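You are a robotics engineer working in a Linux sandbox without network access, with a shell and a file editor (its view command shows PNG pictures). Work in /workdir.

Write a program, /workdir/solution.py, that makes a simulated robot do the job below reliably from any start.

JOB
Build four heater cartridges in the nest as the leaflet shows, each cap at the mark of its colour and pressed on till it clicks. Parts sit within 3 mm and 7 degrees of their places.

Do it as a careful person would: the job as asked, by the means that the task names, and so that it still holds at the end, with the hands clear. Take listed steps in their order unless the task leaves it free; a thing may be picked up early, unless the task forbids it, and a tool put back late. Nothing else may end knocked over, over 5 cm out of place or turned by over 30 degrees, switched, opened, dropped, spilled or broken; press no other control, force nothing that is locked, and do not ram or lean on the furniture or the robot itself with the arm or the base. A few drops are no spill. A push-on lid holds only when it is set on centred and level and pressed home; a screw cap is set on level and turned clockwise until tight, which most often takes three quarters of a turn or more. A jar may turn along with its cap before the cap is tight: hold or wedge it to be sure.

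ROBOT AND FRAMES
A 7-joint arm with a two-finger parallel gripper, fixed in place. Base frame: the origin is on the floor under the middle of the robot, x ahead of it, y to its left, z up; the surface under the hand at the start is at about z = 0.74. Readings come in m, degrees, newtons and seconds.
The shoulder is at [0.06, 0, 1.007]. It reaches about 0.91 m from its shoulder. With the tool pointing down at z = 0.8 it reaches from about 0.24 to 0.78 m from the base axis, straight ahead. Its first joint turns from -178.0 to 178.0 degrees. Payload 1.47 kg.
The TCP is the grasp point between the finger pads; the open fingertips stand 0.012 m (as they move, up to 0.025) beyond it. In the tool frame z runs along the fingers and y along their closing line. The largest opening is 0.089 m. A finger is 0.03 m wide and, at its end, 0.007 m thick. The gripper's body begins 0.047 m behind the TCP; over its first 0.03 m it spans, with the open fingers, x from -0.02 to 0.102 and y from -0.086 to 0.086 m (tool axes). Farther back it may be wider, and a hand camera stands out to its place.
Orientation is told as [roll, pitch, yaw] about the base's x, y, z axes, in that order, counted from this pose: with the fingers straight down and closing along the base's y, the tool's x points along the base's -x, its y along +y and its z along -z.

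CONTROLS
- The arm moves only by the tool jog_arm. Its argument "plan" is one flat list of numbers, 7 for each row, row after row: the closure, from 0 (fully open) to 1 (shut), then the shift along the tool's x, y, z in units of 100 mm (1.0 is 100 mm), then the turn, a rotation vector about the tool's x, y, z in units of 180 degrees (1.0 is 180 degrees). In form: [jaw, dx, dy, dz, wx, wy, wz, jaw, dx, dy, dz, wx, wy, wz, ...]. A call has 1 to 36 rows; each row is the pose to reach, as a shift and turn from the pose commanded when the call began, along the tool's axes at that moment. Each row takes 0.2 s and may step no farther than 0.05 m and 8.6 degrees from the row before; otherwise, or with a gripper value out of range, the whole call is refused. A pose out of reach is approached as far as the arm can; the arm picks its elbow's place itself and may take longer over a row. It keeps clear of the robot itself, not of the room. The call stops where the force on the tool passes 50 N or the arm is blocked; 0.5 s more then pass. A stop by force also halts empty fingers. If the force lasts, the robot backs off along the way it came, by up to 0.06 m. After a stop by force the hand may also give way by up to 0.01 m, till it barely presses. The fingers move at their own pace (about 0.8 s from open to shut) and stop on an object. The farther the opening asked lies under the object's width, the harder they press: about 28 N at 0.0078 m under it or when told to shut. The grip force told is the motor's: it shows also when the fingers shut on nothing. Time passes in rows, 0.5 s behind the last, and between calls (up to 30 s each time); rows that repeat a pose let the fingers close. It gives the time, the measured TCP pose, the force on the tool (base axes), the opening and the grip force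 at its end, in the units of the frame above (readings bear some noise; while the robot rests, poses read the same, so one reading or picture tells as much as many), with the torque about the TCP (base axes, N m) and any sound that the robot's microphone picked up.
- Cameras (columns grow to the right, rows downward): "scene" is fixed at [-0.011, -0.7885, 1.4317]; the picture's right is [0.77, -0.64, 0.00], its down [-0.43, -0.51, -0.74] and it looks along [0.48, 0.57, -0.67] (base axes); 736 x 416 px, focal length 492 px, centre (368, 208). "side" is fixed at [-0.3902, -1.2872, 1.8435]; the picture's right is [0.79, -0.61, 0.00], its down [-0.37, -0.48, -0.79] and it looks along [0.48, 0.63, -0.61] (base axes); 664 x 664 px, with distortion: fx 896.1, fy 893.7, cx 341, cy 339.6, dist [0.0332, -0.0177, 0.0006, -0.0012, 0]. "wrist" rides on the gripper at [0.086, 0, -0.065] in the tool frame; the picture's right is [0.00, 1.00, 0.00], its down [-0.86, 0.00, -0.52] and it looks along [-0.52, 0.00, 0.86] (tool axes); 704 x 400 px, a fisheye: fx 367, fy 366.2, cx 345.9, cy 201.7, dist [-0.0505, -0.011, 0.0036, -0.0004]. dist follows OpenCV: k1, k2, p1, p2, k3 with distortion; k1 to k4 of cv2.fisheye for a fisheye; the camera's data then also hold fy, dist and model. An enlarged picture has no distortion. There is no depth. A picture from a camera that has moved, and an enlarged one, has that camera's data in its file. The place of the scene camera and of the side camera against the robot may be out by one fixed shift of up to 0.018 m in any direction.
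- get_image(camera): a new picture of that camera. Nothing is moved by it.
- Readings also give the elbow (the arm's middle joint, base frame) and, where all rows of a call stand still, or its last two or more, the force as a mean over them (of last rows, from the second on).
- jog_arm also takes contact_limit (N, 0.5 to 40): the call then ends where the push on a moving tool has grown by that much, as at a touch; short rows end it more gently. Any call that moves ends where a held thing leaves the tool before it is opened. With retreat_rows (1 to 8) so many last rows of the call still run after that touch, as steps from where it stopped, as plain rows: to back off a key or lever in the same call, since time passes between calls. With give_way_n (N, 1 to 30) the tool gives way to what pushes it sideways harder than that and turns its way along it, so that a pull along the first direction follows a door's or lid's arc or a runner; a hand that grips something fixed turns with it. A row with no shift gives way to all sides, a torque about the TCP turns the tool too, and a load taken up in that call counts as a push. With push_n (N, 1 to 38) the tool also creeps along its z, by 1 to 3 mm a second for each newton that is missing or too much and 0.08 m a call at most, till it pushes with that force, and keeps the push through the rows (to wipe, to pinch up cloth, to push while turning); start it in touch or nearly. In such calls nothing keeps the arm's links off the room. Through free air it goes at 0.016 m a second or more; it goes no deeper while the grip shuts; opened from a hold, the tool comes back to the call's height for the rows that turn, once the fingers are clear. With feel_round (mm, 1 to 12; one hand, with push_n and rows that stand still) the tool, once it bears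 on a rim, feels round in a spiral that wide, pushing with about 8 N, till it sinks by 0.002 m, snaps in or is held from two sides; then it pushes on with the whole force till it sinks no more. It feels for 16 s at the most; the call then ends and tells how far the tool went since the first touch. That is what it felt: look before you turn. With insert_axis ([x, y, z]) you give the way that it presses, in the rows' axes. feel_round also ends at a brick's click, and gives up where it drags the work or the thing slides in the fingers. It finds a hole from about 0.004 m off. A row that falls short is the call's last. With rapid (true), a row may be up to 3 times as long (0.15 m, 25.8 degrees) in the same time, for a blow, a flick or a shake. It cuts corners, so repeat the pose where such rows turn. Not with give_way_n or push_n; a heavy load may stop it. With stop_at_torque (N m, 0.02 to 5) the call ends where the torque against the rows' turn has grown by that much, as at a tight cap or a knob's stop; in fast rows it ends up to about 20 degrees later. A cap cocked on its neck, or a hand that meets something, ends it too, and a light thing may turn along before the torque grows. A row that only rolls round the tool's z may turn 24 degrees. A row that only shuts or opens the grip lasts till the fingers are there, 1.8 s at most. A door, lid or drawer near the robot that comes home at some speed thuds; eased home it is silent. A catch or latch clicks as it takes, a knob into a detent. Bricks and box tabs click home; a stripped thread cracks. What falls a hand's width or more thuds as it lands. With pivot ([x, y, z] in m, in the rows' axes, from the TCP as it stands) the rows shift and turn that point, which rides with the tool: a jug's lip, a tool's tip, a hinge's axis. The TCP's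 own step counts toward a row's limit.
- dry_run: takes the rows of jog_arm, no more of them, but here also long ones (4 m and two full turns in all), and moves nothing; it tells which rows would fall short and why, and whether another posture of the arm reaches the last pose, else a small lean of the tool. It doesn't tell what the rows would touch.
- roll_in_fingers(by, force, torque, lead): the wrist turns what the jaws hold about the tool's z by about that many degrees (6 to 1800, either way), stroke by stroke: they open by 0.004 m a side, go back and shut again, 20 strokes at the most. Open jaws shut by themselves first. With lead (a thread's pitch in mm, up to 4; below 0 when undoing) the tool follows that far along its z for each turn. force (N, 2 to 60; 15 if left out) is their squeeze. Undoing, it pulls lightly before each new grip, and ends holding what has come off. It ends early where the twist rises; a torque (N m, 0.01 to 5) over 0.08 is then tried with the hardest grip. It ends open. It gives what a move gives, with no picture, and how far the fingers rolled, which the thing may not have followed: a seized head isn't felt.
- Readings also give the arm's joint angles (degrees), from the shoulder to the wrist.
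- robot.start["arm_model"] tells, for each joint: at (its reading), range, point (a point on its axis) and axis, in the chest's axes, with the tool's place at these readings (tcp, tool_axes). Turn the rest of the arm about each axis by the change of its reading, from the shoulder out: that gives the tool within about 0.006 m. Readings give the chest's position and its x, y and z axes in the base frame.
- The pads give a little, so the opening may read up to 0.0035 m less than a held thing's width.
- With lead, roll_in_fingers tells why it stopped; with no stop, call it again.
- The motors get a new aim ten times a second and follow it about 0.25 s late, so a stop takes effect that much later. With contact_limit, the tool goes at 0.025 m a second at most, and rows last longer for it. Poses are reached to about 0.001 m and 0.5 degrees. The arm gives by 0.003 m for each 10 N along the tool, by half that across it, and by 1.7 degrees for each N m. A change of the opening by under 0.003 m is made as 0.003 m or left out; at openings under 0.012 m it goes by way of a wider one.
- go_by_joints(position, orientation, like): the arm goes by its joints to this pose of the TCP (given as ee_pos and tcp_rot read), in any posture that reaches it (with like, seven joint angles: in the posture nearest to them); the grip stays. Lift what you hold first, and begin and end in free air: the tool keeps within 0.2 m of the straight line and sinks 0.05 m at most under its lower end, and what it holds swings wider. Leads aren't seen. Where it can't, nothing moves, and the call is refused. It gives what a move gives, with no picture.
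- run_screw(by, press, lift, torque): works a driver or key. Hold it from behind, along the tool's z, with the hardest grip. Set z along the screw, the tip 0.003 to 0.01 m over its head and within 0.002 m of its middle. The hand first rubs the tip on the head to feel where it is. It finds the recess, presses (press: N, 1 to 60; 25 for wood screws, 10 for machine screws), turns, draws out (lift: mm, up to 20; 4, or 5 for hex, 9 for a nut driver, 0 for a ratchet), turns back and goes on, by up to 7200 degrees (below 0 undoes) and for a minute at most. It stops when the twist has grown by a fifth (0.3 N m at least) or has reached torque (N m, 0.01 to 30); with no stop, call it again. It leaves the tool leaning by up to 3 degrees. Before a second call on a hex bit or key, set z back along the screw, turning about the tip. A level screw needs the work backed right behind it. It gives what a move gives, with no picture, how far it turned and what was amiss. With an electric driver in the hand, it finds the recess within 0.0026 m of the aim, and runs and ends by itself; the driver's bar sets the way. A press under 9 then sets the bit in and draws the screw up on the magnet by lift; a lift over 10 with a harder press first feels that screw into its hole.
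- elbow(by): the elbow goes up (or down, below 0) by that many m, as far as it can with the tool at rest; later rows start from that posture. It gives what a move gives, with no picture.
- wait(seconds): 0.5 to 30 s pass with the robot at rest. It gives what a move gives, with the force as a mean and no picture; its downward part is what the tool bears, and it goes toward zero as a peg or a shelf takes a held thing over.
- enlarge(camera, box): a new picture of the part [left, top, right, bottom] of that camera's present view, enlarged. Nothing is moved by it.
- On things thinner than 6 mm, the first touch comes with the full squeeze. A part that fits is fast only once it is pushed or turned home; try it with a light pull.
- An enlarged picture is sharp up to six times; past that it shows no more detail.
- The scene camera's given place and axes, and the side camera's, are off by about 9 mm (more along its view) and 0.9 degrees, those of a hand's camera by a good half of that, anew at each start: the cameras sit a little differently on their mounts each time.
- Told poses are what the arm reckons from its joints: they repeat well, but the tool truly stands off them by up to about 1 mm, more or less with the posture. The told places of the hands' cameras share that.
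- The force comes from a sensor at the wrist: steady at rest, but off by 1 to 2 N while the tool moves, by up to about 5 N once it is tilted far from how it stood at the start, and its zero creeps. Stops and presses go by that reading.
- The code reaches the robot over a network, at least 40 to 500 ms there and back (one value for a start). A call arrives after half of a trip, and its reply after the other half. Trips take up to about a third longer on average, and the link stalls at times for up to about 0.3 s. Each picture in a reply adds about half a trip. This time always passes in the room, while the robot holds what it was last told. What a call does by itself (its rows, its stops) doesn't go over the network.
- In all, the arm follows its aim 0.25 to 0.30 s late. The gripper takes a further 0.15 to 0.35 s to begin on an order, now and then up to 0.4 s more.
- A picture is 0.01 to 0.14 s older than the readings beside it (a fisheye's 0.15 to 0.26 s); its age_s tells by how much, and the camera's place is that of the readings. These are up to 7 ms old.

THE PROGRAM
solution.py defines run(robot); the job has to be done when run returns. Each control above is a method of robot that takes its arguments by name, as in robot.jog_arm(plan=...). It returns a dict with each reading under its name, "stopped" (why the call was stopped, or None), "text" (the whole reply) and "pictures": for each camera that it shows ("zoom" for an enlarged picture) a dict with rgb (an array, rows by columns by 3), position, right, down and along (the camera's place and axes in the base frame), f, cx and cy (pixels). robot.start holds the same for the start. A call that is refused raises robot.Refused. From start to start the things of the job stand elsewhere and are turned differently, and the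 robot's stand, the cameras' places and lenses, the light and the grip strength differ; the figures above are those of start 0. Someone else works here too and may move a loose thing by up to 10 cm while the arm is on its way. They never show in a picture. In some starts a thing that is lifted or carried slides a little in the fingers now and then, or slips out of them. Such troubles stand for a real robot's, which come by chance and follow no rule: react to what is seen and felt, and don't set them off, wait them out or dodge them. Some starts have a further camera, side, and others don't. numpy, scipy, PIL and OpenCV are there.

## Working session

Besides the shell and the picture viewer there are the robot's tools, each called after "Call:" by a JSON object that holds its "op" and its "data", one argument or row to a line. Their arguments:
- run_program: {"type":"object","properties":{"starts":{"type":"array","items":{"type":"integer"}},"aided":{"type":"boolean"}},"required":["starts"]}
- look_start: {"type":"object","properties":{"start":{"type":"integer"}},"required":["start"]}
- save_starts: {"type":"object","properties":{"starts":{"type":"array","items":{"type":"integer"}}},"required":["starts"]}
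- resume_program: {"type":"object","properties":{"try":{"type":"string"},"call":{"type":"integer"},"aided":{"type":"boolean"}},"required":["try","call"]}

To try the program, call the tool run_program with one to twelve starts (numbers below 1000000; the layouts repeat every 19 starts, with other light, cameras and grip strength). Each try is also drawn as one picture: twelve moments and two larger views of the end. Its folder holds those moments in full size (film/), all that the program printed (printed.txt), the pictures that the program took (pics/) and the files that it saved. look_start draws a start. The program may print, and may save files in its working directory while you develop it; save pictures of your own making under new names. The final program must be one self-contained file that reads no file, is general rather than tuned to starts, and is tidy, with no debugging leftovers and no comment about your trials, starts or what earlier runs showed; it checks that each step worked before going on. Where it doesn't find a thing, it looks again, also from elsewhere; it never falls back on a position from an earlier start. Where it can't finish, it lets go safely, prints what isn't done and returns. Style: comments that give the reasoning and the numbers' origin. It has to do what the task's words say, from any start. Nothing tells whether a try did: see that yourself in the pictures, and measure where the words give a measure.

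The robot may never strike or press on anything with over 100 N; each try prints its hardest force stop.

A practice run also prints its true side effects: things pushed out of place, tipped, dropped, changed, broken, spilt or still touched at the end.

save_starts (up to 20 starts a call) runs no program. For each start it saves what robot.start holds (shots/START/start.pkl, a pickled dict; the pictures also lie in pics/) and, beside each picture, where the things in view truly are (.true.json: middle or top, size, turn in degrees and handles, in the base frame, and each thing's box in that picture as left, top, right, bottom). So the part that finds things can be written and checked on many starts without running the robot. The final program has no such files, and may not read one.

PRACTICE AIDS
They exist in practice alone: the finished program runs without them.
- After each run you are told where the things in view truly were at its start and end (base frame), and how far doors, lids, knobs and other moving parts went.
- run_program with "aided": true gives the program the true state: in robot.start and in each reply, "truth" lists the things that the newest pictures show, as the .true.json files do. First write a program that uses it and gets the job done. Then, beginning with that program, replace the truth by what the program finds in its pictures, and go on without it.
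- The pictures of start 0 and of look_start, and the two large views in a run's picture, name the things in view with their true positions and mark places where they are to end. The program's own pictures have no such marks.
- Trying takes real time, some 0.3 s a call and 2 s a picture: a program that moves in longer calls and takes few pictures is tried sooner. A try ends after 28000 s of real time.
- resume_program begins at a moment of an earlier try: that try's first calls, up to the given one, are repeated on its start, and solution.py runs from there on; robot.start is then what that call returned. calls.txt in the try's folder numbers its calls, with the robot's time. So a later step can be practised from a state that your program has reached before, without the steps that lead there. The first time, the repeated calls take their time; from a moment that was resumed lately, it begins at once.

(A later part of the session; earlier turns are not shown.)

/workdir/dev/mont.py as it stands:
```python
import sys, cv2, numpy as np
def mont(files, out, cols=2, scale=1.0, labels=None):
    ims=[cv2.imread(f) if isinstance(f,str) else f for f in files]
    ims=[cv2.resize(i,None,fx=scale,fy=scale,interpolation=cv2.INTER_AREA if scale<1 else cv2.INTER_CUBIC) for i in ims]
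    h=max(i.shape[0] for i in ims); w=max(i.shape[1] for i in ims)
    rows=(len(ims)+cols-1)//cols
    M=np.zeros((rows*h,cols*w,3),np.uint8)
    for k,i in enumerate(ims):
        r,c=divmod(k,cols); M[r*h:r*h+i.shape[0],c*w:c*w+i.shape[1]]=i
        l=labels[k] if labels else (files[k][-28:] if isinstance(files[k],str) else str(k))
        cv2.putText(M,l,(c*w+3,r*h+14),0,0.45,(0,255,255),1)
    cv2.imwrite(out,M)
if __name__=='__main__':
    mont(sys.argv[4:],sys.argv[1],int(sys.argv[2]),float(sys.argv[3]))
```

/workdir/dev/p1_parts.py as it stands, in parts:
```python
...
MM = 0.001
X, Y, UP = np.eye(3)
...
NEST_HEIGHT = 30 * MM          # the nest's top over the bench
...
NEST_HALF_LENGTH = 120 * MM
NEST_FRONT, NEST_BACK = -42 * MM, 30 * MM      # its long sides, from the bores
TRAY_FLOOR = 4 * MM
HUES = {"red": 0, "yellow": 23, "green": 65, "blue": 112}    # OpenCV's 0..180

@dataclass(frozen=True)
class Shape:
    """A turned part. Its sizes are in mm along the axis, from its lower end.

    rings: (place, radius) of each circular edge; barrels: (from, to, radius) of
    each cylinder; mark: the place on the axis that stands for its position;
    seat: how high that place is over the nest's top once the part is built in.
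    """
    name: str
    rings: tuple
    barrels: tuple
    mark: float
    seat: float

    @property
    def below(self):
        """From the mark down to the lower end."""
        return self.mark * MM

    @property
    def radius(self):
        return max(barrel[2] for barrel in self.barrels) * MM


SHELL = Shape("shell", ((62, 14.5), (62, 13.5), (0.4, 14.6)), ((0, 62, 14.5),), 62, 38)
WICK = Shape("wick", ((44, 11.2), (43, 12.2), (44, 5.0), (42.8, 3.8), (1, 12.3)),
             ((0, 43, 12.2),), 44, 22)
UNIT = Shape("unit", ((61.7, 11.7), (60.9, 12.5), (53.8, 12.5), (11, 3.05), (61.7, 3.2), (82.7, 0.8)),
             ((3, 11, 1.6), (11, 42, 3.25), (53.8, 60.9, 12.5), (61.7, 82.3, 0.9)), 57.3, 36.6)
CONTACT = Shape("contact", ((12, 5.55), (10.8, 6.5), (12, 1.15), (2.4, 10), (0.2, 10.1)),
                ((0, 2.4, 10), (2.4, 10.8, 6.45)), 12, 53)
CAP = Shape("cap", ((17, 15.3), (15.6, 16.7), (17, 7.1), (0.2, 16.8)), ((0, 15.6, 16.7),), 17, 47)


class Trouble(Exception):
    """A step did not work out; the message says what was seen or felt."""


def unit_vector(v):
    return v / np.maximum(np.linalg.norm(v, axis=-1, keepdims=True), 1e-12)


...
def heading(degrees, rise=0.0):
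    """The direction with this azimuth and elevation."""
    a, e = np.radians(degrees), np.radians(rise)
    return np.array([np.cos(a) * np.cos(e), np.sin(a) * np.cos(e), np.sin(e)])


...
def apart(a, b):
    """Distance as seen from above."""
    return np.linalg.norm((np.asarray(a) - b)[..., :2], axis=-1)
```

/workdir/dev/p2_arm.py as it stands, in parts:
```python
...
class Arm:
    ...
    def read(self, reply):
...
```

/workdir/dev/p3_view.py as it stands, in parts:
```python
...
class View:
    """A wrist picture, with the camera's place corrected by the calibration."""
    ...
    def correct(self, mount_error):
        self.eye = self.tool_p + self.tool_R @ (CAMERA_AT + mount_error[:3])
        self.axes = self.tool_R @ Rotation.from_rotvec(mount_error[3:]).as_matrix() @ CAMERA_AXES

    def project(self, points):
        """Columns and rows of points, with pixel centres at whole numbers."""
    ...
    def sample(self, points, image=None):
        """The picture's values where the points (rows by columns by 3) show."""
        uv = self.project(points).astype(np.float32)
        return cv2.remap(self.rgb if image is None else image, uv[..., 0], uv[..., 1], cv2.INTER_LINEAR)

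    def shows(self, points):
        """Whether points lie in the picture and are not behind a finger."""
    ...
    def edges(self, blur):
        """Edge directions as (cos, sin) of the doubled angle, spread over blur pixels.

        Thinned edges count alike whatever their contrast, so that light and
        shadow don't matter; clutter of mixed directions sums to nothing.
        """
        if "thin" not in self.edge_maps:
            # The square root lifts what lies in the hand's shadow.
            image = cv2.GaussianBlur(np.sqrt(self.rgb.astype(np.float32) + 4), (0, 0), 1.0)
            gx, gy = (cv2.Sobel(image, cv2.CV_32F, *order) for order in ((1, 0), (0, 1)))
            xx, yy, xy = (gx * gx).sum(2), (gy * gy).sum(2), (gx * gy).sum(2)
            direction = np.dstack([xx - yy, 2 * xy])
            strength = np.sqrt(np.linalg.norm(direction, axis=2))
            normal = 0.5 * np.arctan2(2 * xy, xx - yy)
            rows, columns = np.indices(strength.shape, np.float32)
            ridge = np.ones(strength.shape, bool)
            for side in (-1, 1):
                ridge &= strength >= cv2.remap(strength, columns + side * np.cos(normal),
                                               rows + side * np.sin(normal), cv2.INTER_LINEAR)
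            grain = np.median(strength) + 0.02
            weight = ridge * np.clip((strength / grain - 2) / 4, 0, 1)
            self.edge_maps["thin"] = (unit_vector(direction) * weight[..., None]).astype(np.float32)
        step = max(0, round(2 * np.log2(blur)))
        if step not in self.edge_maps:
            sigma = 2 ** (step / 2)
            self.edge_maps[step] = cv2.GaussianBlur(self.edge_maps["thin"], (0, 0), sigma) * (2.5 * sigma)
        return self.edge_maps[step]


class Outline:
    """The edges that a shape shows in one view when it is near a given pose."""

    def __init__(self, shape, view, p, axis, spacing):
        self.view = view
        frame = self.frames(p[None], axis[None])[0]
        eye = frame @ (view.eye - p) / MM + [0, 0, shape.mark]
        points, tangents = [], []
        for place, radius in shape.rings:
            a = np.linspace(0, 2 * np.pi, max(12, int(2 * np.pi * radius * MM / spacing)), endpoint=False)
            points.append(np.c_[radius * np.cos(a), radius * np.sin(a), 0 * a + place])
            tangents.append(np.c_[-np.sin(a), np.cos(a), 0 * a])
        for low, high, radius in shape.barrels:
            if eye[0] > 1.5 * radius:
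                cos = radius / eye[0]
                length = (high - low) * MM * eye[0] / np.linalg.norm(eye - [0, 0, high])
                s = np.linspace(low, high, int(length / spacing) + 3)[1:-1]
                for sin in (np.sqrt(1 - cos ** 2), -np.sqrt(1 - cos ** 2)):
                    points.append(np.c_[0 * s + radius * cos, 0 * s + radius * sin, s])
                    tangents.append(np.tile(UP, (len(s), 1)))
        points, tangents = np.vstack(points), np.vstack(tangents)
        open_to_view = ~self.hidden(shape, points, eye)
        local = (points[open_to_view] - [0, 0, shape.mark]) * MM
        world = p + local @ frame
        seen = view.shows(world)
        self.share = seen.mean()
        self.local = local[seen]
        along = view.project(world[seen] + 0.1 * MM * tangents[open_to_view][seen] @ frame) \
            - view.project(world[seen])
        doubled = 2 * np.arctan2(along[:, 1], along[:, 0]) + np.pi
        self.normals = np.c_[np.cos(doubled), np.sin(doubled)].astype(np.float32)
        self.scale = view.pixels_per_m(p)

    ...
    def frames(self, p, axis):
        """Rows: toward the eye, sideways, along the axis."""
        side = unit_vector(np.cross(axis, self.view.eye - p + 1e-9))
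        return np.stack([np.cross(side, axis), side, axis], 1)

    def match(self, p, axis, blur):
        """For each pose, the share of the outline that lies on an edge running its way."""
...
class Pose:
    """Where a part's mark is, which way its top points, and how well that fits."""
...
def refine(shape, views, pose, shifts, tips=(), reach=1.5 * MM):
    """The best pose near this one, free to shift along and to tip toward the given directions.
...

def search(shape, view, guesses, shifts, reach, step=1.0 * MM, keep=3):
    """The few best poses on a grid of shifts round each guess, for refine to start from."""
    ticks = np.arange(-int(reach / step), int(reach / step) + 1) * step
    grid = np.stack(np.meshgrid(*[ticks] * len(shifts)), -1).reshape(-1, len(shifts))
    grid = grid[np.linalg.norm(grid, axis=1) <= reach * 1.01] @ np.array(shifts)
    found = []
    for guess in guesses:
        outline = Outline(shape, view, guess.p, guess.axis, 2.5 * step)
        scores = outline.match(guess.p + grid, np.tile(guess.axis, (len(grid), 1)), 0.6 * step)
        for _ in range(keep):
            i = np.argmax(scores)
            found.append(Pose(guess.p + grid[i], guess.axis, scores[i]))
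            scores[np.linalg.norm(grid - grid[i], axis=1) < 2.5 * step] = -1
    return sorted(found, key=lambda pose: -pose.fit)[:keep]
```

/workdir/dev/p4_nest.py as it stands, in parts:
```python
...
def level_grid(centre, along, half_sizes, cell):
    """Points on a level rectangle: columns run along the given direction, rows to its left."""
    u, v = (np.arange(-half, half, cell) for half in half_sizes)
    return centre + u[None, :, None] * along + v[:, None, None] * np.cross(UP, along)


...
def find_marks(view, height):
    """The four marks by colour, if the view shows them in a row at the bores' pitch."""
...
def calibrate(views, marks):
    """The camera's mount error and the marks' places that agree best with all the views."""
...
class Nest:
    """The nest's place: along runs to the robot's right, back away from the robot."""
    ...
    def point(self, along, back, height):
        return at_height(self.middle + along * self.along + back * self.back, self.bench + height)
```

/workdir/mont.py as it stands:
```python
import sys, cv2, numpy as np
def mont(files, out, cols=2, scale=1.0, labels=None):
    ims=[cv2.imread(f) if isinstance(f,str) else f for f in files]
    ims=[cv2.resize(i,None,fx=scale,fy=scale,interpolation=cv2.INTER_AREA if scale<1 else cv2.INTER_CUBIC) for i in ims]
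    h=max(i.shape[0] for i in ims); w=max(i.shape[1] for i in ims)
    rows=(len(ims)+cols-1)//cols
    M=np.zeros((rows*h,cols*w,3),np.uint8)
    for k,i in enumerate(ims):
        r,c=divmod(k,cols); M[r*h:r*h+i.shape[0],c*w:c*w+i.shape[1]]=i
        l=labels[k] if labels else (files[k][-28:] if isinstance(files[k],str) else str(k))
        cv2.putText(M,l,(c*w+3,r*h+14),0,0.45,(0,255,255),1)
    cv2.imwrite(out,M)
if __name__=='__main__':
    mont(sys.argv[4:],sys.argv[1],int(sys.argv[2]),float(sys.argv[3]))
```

```bash
cd /workdir && rm -f /tmp/a.png && python3 - <<'E'
import pickle
from mont import mont
out=[]
for st in (10,8):
    S=pickle.load(open(f'runs/010_start{st}/shots.pkl','rb'))
    out+=[p['rgb'][...,::-1] for t,p,g in S if t=='survey'][::1 if st==10 else 2]
mont(out,'/tmp/a.png',3,0.85,None)
E
```

```text
(no output)
```

View /tmp/a.png

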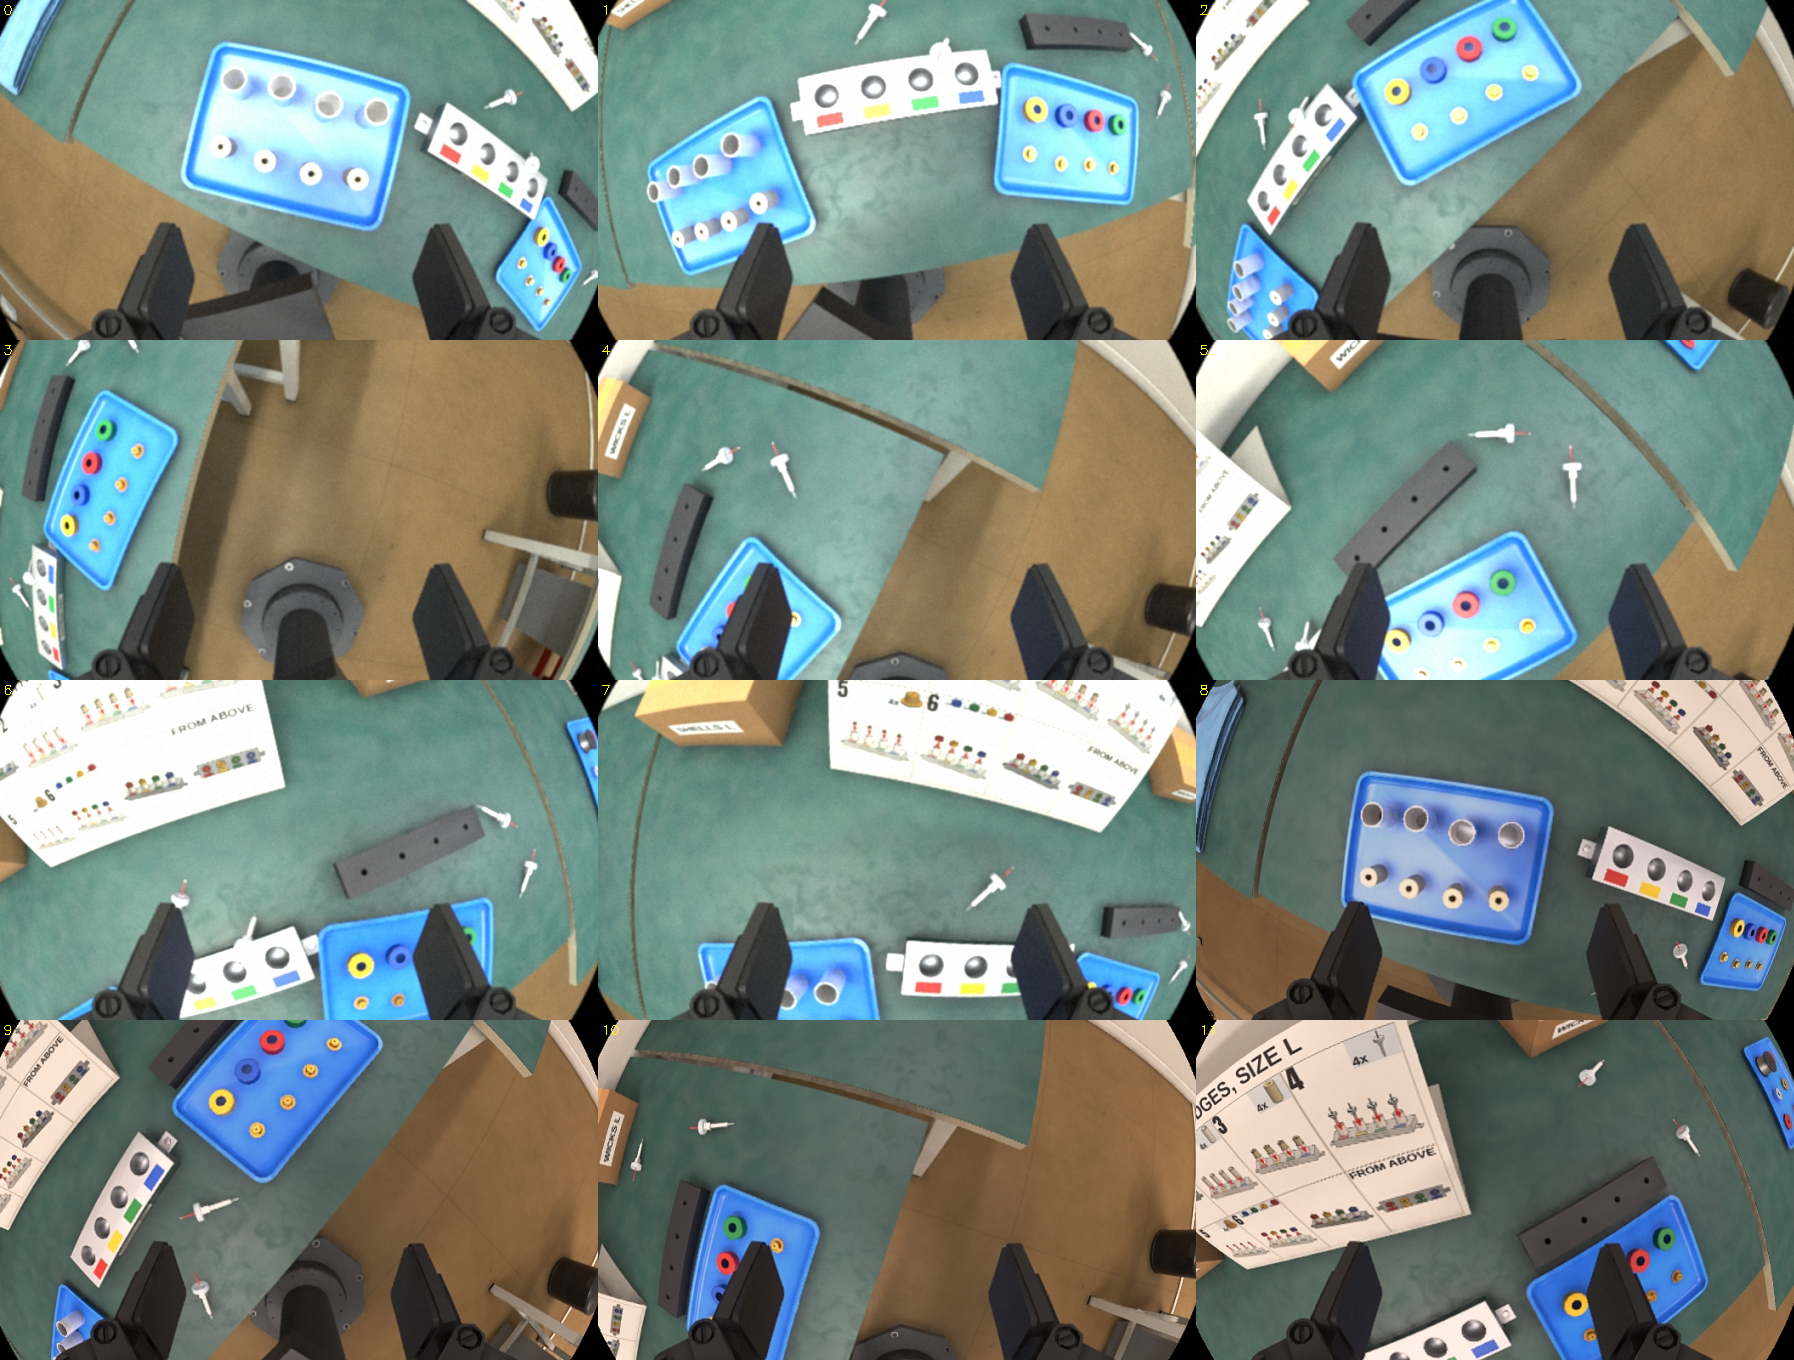

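```bash
cd /workdir
cat > dev/lab.py <<'E'
import pickle,json,glob,time,sys,os
for n in sorted(glob.glob('/workdir/dev/p[0-9]_*.py')): exec(compile(open(n).read(),n,'exec'))
from mont import mont
np.set_printoptions(suppress=True,linewidth=170,precision=4,legacy='1.25')
def truth(st): return json.load(open(f'/workdir/shots/{st%19}/pics/000_side.true.json'))['things']
def load(run):
    S=pickle.load(open(f'/workdir/runs/{run}/shots.pkl','rb')); V=[(t,View(p,np.zeros(6),g)) for t,p,g in S]
    marks=find_marks([v for t,v in V if t=='find'][-1],0.77); err,marks=calibrate([v for t,v in V if t=='cal'],marks)
    for t,v in V: v.correct(err)
    return V,Nest(marks,np.array([.06,0,1.007]))
def draw(shape,v,pose,im=None,col=(0,0,255),edges=True):
    if im is None:
        im=v.rgb[...,::-1].copy()
        if edges:
            v.edges(1); e=np.linalg.norm(v.edge_maps['thin'],axis=2); im=np.maximum(im,(e*200).astype(np.uint8)[...,None]*np.array([1,1,0],np.uint8))
    o=Outline(shape,v,pose.p,pose.axis,1e-3); uv=v.project(pose.p+o.local@o.frames(pose.p[None],pose.axis[None])[0])
    for u in uv: cv2.circle(im,(int(u[0]*16),int(u[1]*16)),26 if o.scale>2500 else 8,col,-1,cv2.LINE_AA,4)
    return im
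E
cat > /tmp/t.py <<'E'
exec(open('/workdir/dev/lab.py').read())
V,nest=load('010_start8'); vs=[v for t,v in V]
out=[]
for name,(u,v) in (('bar',(0.30,0.05)),('tray',(0.30,-0.1))):
    res=[]
    for h in np.arange(0,0.042,0.002):
        g=level_grid(nest.point(u,v,h),nest.along,(0.14,0.1 if name=='tray' else 0.04),0.001)
        ims=[];W=[]
        for w in vs:
            m=w.shows(g)
            if m.mean()>0.3:
                im=np.log(w.sample(g).astype(np.float32)[...,2]+10); im=cv2.GaussianBlur(im,(0,0),1)-cv2.GaussianBlur(im,(0,0),3); ims.append(im*m); W.append(m)
        res.append((round(h*1e3),round(float((np.sum(ims,0)**2).sum()/1e2),1)))
    print(name,res)
for h in (0.0,0.004,0.014,0.03):
    g=level_grid(nest.point(0.25,-0.03,h),nest.along,(0.25,0.2),0.001)
    im=sum(w.sample(g).astype(float)*w.shows(g)[...,None] for w in vs)/np.maximum(1,sum(w.shows(g) for w in vs))[...,None]
    out.append(np.clip(im[::-1,:,::-1]*1.3,0,255).astype(np.uint8))
mont(out,'/tmp/a.png',2,1.4,None)
E
rm -f /tmp/a.png; cd dev && python3 /tmp/t.py 2>&1 | tail; cd ..; [ -f /tmp/a.png ] || (cp /tmp/t.py t_.py; python3 t_.py; rm t_.py)
```

```text
bar [(0, 25.1), (2, 24.4), (4, 24.0), (6, 24.9), (8, 29.2), (10, 39.1), (12, 53.3), (14, 64.1), (16, 62.0), (18, 52.3), (20, 42.3), (22, 37.7), (24, 33.9), (26, 30.2), (28, 27.7), (30, 25.8), (32, 25.2), (34, 20.2), (36, 15.6), (38, 13.4), (40, 12.3)]
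tray [(0, 54.3), (2, 62.5), (4, 74.1), (6, 83.7), (8, 93.2), (10, 104.2), (12, 122.9), (14, 137.0), (16, 137.0), (18, 123.8), (20, 103.3), (22, 85.4), (24, 69.2), (26, 56.6), (28, 45.4), (30, 38.0), (32, 35.7), (34, 34.1), (36, 35.2), (38, 34.6), (40, 31.1)]
```

View /tmp/a.png

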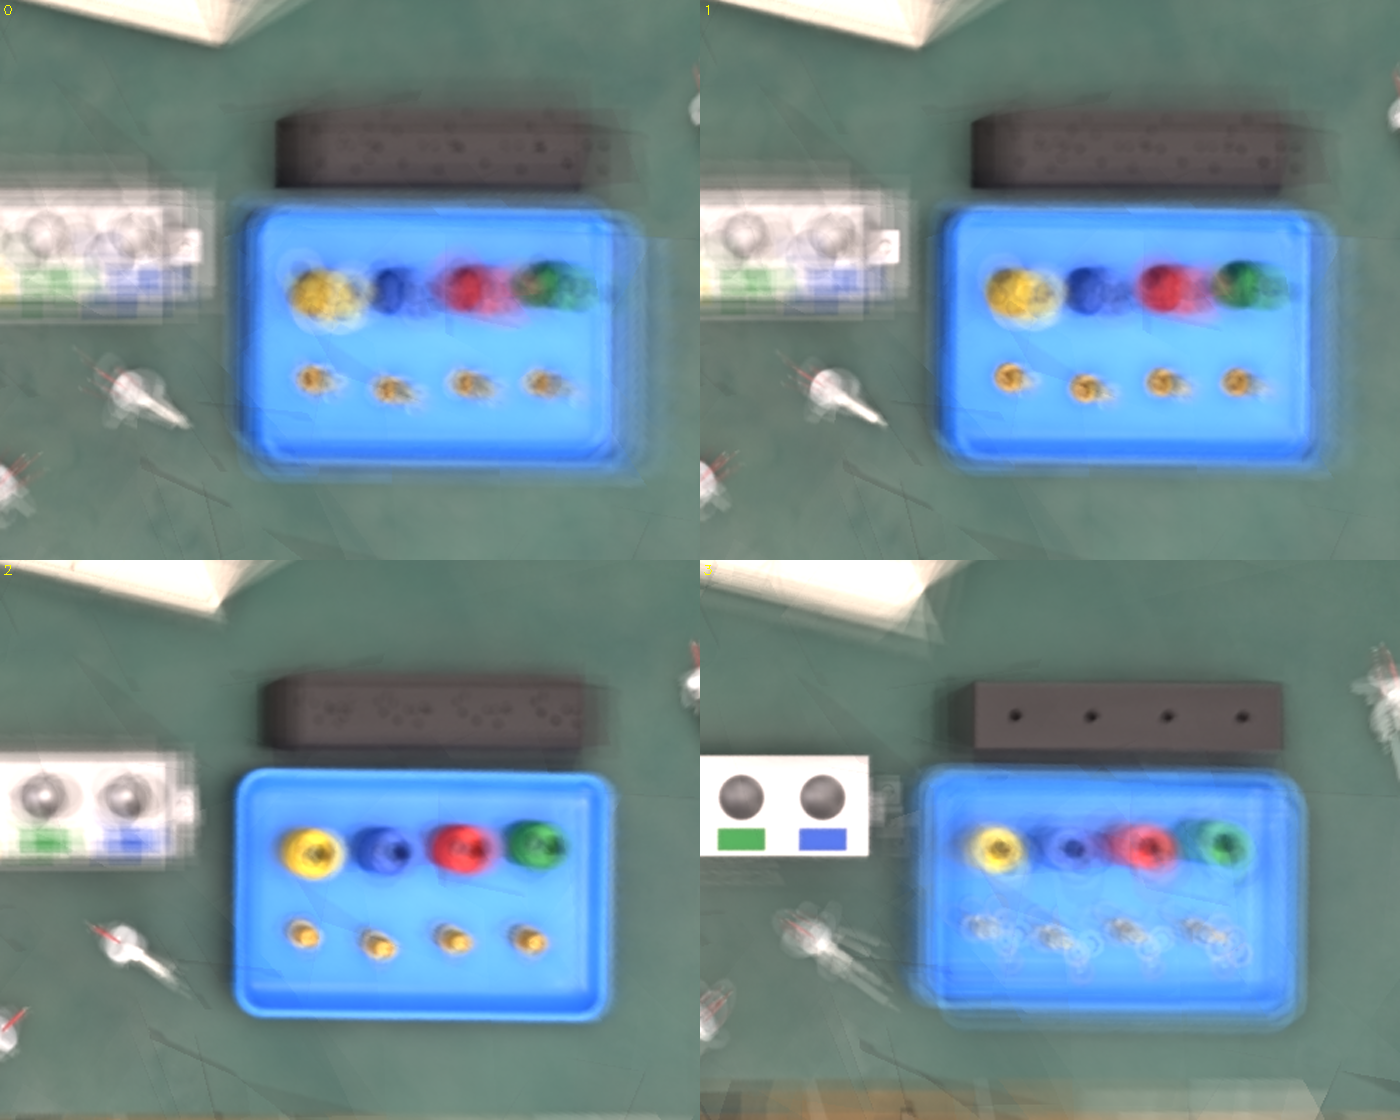

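```bash
cd /workdir && python3 - <<'E'
s=open('dev/p1_parts.py').read()
a=s.index('@dataclass(frozen=True)'); b=s.index('class Trouble')
s=s[:a]+'''@dataclass(frozen=True)
class Shape:
    """A turned part. Its sizes are in mm along the axis, from its lower end."""
    name: str
    rings: tuple        # (place, radius) of each circular edge
    barrels: tuple      # (from, to, radius) of each cylinder
    mark: float         # the place on the axis that stands for the part's position
    seat: float         # how high the mark is over the nest's top when built in
    grip: tuple         # (from, to, width) of the cylinder that the fingers take
    squeeze: float      # how far under that width they are told to close
    rise: float = 90    # the axis's elevation when the part lies ready

    @property
    def below(self):
        """From the mark down to the lower end."""
        return self.mark * MM

    @property
    def radius(self):
        return max(barrel[2] for barrel in self.barrels) * MM

    @property
    def width(self):
        return self.grip[2] * MM

    def over_lowest(self, rise):
        """How high the mark is over the lowest point, with the axis at this elevation."""
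        sin, cos = np.sin(np.radians(rise)), np.cos(np.radians(rise))
        return MM * max(radius * cos + (self.mark - place) * sin
                        for *ends, radius in self.barrels for place in ends)

    def spine(self, p, axis):
        """Points 2 mm apart along the axis, and the part's radius at each."""
        places = [(place, radius) for low, high, radius in self.barrels
                  for place in np.linspace(low, high, int((high - low) / 2) + 2)]
        places, radii = np.array(places).T * MM
        return p + np.outer(places - self.below, axis), radii


# 8 mm under the width is the full grip. The wick is soft, about 3 N for each mm.
SHELL = Shape("shell", rings=((62, 14.5), (62, 13.5), (0.4, 14.6)), barrels=((0, 62, 14.5),),
              mark=62, seat=38, grip=(32, 62, 29), squeeze=8)
WICK = Shape("wick", rings=((44, 11.2), (43, 12.2), (44, 5.0), (42.8, 3.8), (1, 12.3)),
             barrels=((0, 43, 12.2),), mark=44, seat=22, grip=(26, 43, 24.4), squeeze=3)
UNIT = Shape("unit", rings=((61.7, 11.7), (60.9, 12.5), (53.8, 12.5), (11, 3.05), (61.7, 3.2), (82.7, 0.8)),
             barrels=((3, 11, 1.6), (11, 42, 3.25), (53.8, 60.9, 12.5), (61.7, 82.3, 0.9)),
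             mark=57.3, seat=36.6, grip=(53.8, 60.9, 25), squeeze=8, rise=12.3)
CONTACT = Shape("contact", rings=((12, 5.55), (10.8, 6.5), (12, 1.15), (2.4, 10), (0.2, 10.1)),
                barrels=((0, 2.4, 10), (2.4, 10.8, 6.45)), mark=12, seat=53, grip=(2.4, 10.8, 13), squeeze=8)
CAP = Shape("cap", rings=((17, 15.3), (15.6, 16.7), (17, 7.1), (0.2, 16.8)), barrels=((0, 15.6, 16.7),),
            mark=17, seat=47, grip=(0, 15.6, 33.4), squeeze=8)
STEPS = (SHELL, WICK, UNIT, CONTACT, CAP)


'''+s[b:]
s=s.replace('TRAY_FLOOR = 4 * MM','TRAY_FLOOR, TRAY_RIM = 4 * MM, 16 * MM')
open('dev/p1_parts.py','w').write(s)

s=open('dev/p3_view.py').read()
a=s.index('def search(')
s=s[:a]+'''def search(shape, views, guesses, shifts, reach, step=1.0 * MM, keep=3):
    """The few best poses on a grid of shifts round each guess, for refine to start from."""
    ticks = np.arange(-int(reach / step), int(reach / step) + 1) * step
    grid = np.stack(np.meshgrid(*[ticks] * len(shifts)), -1).reshape(-1, len(shifts))
    grid = grid[np.linalg.norm(grid, axis=1) <= reach * 1.01] @ np.array(shifts)
    found = []
    for guess in guesses:
        outlines = [Outline(shape, view, guess.p, guess.axis, max(1.2 * step, 2 * MM)) for view in views]
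        scores = np.mean([outline.match(guess.p + grid, guess.axis[None], 0.6 * step) for outline in outlines], 0)
        for _ in range(keep):
            i = np.argmax(scores)
            found.append(Pose(guess.p + grid[i], guess.axis, scores[i]))
            scores[np.linalg.norm(grid - grid[i], axis=1) < 2.5 * step] = -1
    return sorted(found, key=lambda pose: -pose.fit)[:keep]


def across(axis):
    """Two directions square to the axis, the first of them level."""
    level = unit_vector(np.cross(axis, UP)) if abs(axis[2]) < 0.999 else X
    return level, np.cross(axis, level)


def best_fit(shape, views, starts, shifts=(X, Y, UP), tipping=True, reach=1.5 * MM):
    return max((refine(shape, views, start, shifts, across(start.axis) if tipping else (), reach)
                for start in starts), key=lambda pose: pose.fit)
'''
s=s.replace('''        return np.stack([np.cross(side, axis), side, axis], 1)''','''        return np.stack(np.broadcast_arrays(np.cross(side, axis), side, axis), 1)''')
s=s.replace('''        self.share = seen.mean()''','''        self.share = seen.mean() if seen.size else 0''')
open('dev/p3_view.py','w').write(s)
E
cat > dev/p5_bench.py <<'E'


# ---------------------------------------------------------------------------
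# The bench as seen from above: what stands how high, and where the parts lie
# ---------------------------------------------------------------------------
def disc(radius, cell):
    size = 2 * round(radius / cell) + 1
    return cv2.getStructuringElement(cv2.MORPH_ELLIPSE, (size, size))


class Survey:
    """A map of the bench round the nest, made from a few wide pictures."""
    CELL = 2 * MM

    def __init__(self, views, nest):
        self.views, self.nest = views, nest
        self.grid = level_grid(nest.point(0.04, 0.03, 0), nest.along, (0.62, 0.4), self.CELL)
        along, back = ((self.grid - nest.middle) @ direction for direction in (nest.along, nest.back))
        shown = np.array([view.shows(self.grid) for view in views])
        logs = np.log([cv2.GaussianBlur(view.sample(self.grid), (0, 0), 1) + 8.0 for view in views])
        # Red and blue against green: shade and exposure hardly change that.
        tint = logs[..., ::2] - logs[..., 1:2]
        near = shown & (np.abs(along) < 0.2) & (np.abs(back) < 0.15)
        from_mat = tint - np.median(tint[near], axis=0)
        brighter = logs.mean(-1) - np.median(logs.mean(-1)[near])

        def most(test):
            return (test & shown).sum(0) > 0.5 * shown.sum(0)

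        def tidy(mask, operation, radius):
            return cv2.morphologyEx(mask.astype(np.uint8), operation, disc(radius, self.CELL)) > 0

        # What stands up hides the mat behind it in some views; one sight of it is enough.
        self.mat = (shown & (np.abs(from_mat).max(-1) < 0.16) & (np.abs(brighter) < 0.7)).any(0)
        blue = most(from_mat[..., 1] > 0.18) & most(from_mat[..., 0] < 0.25) & ~self.mat
        self.trays = tidy(ndimage.binary_fill_holes(tidy(blue, cv2.MORPH_CLOSE, 8 * MM)), cv2.MORPH_OPEN, 20 * MM)
        self.on_nest = (np.abs(along) < NEST_HALF_LENGTH) & (back > NEST_FRONT) & (back < NEST_BACK)
        others = tidy(~self.mat & ~self.trays, cv2.MORPH_OPEN, 16 * MM)
        warm = most(tint[..., 0] - tint[..., 1] > np.median((tint[..., 0] - tint[..., 1])[near]) + 0.75)
        # Behind the nest are the leaflet, white and leaning back, and the cardboard boxes.
        # The rest is the dark bar, as high as the nest, and the floor before the bench.
        self.tall = tidy(others & (back > 0.07) & (warm | ~most(brighter < 0.15)), cv2.MORPH_OPEN, 10 * MM)
        self.floor = others & (back < -0.1) & ~self.trays
        slope = 3.5 * self.CELL * ndimage.distance_transform_edt(self.tall)
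        self.heights = np.select(
            [self.on_nest, self.tall & warm, self.tall, self.floor, others,
             tidy(self.trays, cv2.MORPH_ERODE, 20 * MM), self.trays],
            [NEST_HEIGHT, 0.12, np.minimum(slope + 0.02, 0.27), 0, NEST_HEIGHT, TRAY_FLOOR, TRAY_RIM],
            0).astype(np.float32)

    def cells(self, points):
        """Rows and columns of the map under these points."""
        offset = (points - self.grid[0, 0]) / self.CELL
        return tuple(np.clip(np.rint(offset @ direction).astype(int), 0, size - 1)
                     for direction, size in zip((self.nest.back, self.nest.along), self.heights.shape))

    def spots(self, height):
        """Places at this height where edges of many directions meet in all views, as at a small part."""
        grid = self.grid + height * UP
        total, count = np.zeros(self.heights.shape), np.full(self.heights.shape, 0.3)
        for view in self.views:
            shown = view.shows(grid) & (unit_vector(view.eye - grid)[..., 2] > 0.6)
            total += shown * view.sample(grid, view.busy())
            count += shown
        busy = total / count
        peaks = (busy == ndimage.maximum_filter(busy, 9)) & (busy > 0.025) & ~self.tall & ~self.floor
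        return grid[peaks]

    def best_views(self, point, count=3):
        """The views that show all round the point, the nearest first."""
        around = point + 25 * MM * np.array([X, -X, Y, -Y])
        views = [view for view in self.views if view.shows(around).all()]
        return sorted(views, key=lambda view: np.linalg.norm(view.eye - point))[:count]

    def find(self, shape, rises, floors=(TRAY_FLOOR / 2,), known=()):
        """All poses of a shape, at about these elevations, that the views agree on; the best first."""
        found = []
        for rise, floor in itertools.product(rises, floors):
            axes = [heading(a, rise) for a in (range(0, 360, 15) if abs(rise) < 90 else [0])]
            for spot in self.spots(floor + shape.over_lowest(rise)):
                views = self.best_views(spot)
                if len(views) < 2 or any(apart(spot, pose.p) < 15 * MM for pose in known):
                    continue
                starts = search(shape, views[:2], [Pose(spot, axis) for axis in axes], (X, Y), 14 * MM, 2.5 * MM)
                if starts[0].fit > 0.2:
                    found.append(best_fit(shape, views, starts, tipping=abs(rise) < 90, reach=3 * MM))
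        distinct = []
        for pose in sorted(found, key=lambda pose: -pose.fit):
            if all(apart(pose.p, other.p) > 20 * MM for other in distinct):
                distinct.append(pose)
        return distinct
E
python3 - <<'E'
s=open('/workdir/dev/p3_view.py').read()
s=s.replace('''        return self.edge_maps[step]
''','''        return self.edge_maps[step]

    def busy(self):
        """How much edge there is round each pixel that does not run in one direction."""
        if "busy" not in self.edge_maps:
            self.edges(1)
            thin = self.edge_maps["thin"]
            self.edge_maps["busy"] = (cv2.GaussianBlur(np.linalg.norm(thin, axis=2), (0, 0), 8)
                                      - np.linalg.norm(cv2.GaussianBlur(thin, (0, 0), 8), axis=2))
        return self.edge_maps["busy"]
''')
open('/workdir/dev/p3_view.py','w').write(s)
E
cat > dev/t3.py <<'E'
exec(open('/workdir/dev/lab.py').read())
out=[]
for run in sys.argv[1:]:
    V,nest=load(run); st=int(run.split('start')[1]); t=time.time(); S=Survey([v for t,v in V if t=='survey'],nest); print(run,'map',round(time.time()-t,1))
    T=truth(st)
    im=sum(w.sample(S.grid).astype(float)*w.shows(S.grid)[...,None] for w in S.views)/np.maximum(1,sum(w.shows(S.grid) for w in S.views))[...,None]
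    im=im[...,::-1].astype(np.uint8).copy(); h=cv2.applyColorMap((np.sqrt(S.heights/0.27)*255).astype(np.uint8),cv2.COLORMAP_JET); h[S.mat]//=2
    for sh in STEPS:
        t=time.time(); F=S.find(sh,[sh.rise]); o=[]
        sp=S.spots(sh.over_lowest(sh.rise)+.002)
        for f in F[:7]:
            c=f.p-f.axis*(sh.below-{'shell':.031,'wick':.022,'unit':.0427,'contact':.006,'cap':.008}[sh.name])
            d=min([np.linalg.norm(c-q['centre']) for q in T if sh.name in q['name']]+[9]); o.append(f'{f.fit:.2f}/{d*1e3:.0f}' if d<1 else f'{f.fit:.2f}@{f.p[2]:.3f}')
        print('  ',sh.name,len(sp),round(time.time()-t,1),o)
        if sh is UNIT:
            for r,c in zip(*S.cells(sp)): cv2.circle(im,(int(c),int(r)),2,(0,0,255),-1)
    out+=[im[::-1],h[::-1]]
mont(out,'/tmp/a.png',2,1.1,None)
E
rm -f /tmp/a.png; python3 dev/t3.py 010_start8 010_start10 010_start14 010_start15
```

```text
010_start8 map 1.2
   shell 143 13.7 ['0.75/1', '0.70/2', '0.65/2', '0.56/2', '0.37/477', '0.36/619', '0.32/524']
   wick 113 9.5 ['0.62/2', '0.50/86', '0.45/79', '0.45/78', '0.34/502', '0.31/501', '0.31/454']
   unit 89 28.0 ['0.56/1', '0.53/2', '0.48/1', '0.47/1', '0.47/458', '0.34/20', '0.34/181']
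   contact 88 7.6 ['0.63/1', '0.60/2', '0.57/1', '0.55/1', '0.39/70', '0.39/61', '0.37/68']
   cap 91 11.7 ['0.73@0.761', '0.73@0.762', '0.71@0.762', '0.69@0.761', '0.52@0.772', '0.52@0.770', '0.52@0.770']
010_start10 map 1.2
   shell 111 11.6 ['0.63/2', '0.59/2', '0.52/4', '0.51/81', '0.48/187', '0.47/243', '0.47/81']
   wick 87 8.4 ['0.52/1', '0.52/1', '0.49/1', '0.49/80', '0.44/81', '0.40/79', '0.37/2']
   unit 76 22.4 ['0.52/415', '0.49/2', '0.47/461', '0.46/2', '0.42/2', '0.39/293', '0.34/283']
   contact 72 8.9 ['0.49/1', '0.47/2', '0.45/1', '0.44/1', '0.40/69', '0.38/69', '0.35/66']
   cap 77 12.1 ['0.69@0.762', '0.67@0.759', '0.64@0.759', '0.56@0.762', '0.41@0.767', '0.40@0.768', '0.38@0.767']
010_start14 map 1.1
   shell 140 13.1 ['0.75/3', '0.67/2', '0.63/3', '0.54/2', '0.41/82', '0.40/119', '0.38/479']
   wick 102 12.7 ['0.66/3', '0.65/2', '0.60/2', '0.58/2', '0.50/85', '0.49/80', '0.46/78']
   unit 78 24.5 ['0.51/3', '0.44/21', '0.42/2', '0.39/1', '0.36/327', '0.35/490', '0.35/650']
   contact 74 8.7 ['0.60/3', '0.58/2', '0.53/3', '0.53/2', '0.39/66', '0.38/68', '0.37/60']
   cap 81 11.6 ['0.68@0.760', '0.68@0.761', '0.67@0.761', '0.67@0.763', '0.51@0.771', '0.51@0.771', '0.51@0.771']
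010_start15 map 1.1
   shell 115 12.6 ['0.73/1', '0.70/4', '0.68/1', '0.59/3', '0.39/81', '0.37/80', '0.34/88']
   wick 81 9.5 ['0.66/2', '0.61/1', '0.61/1', '0.60/1', '0.48/78', '0.48/80', '0.48/85']
   unit 72 21.0 ['0.52/4', '0.50/4', '0.49/4', '0.49/5', '0.36/397', '0.36/506', '0.33/23']
   contact 71 6.4 ['0.63/4', '0.62/5', '0.62/5', '0.58/4', '0.40/68', '0.39/59', '0.38/68']
   cap 69 9.5 ['0.75@0.764', '0.73@0.765', '0.73@0.764', '0.67@0.766', '0.49@0.774', '0.49@0.773', '0.47@0.773']
```

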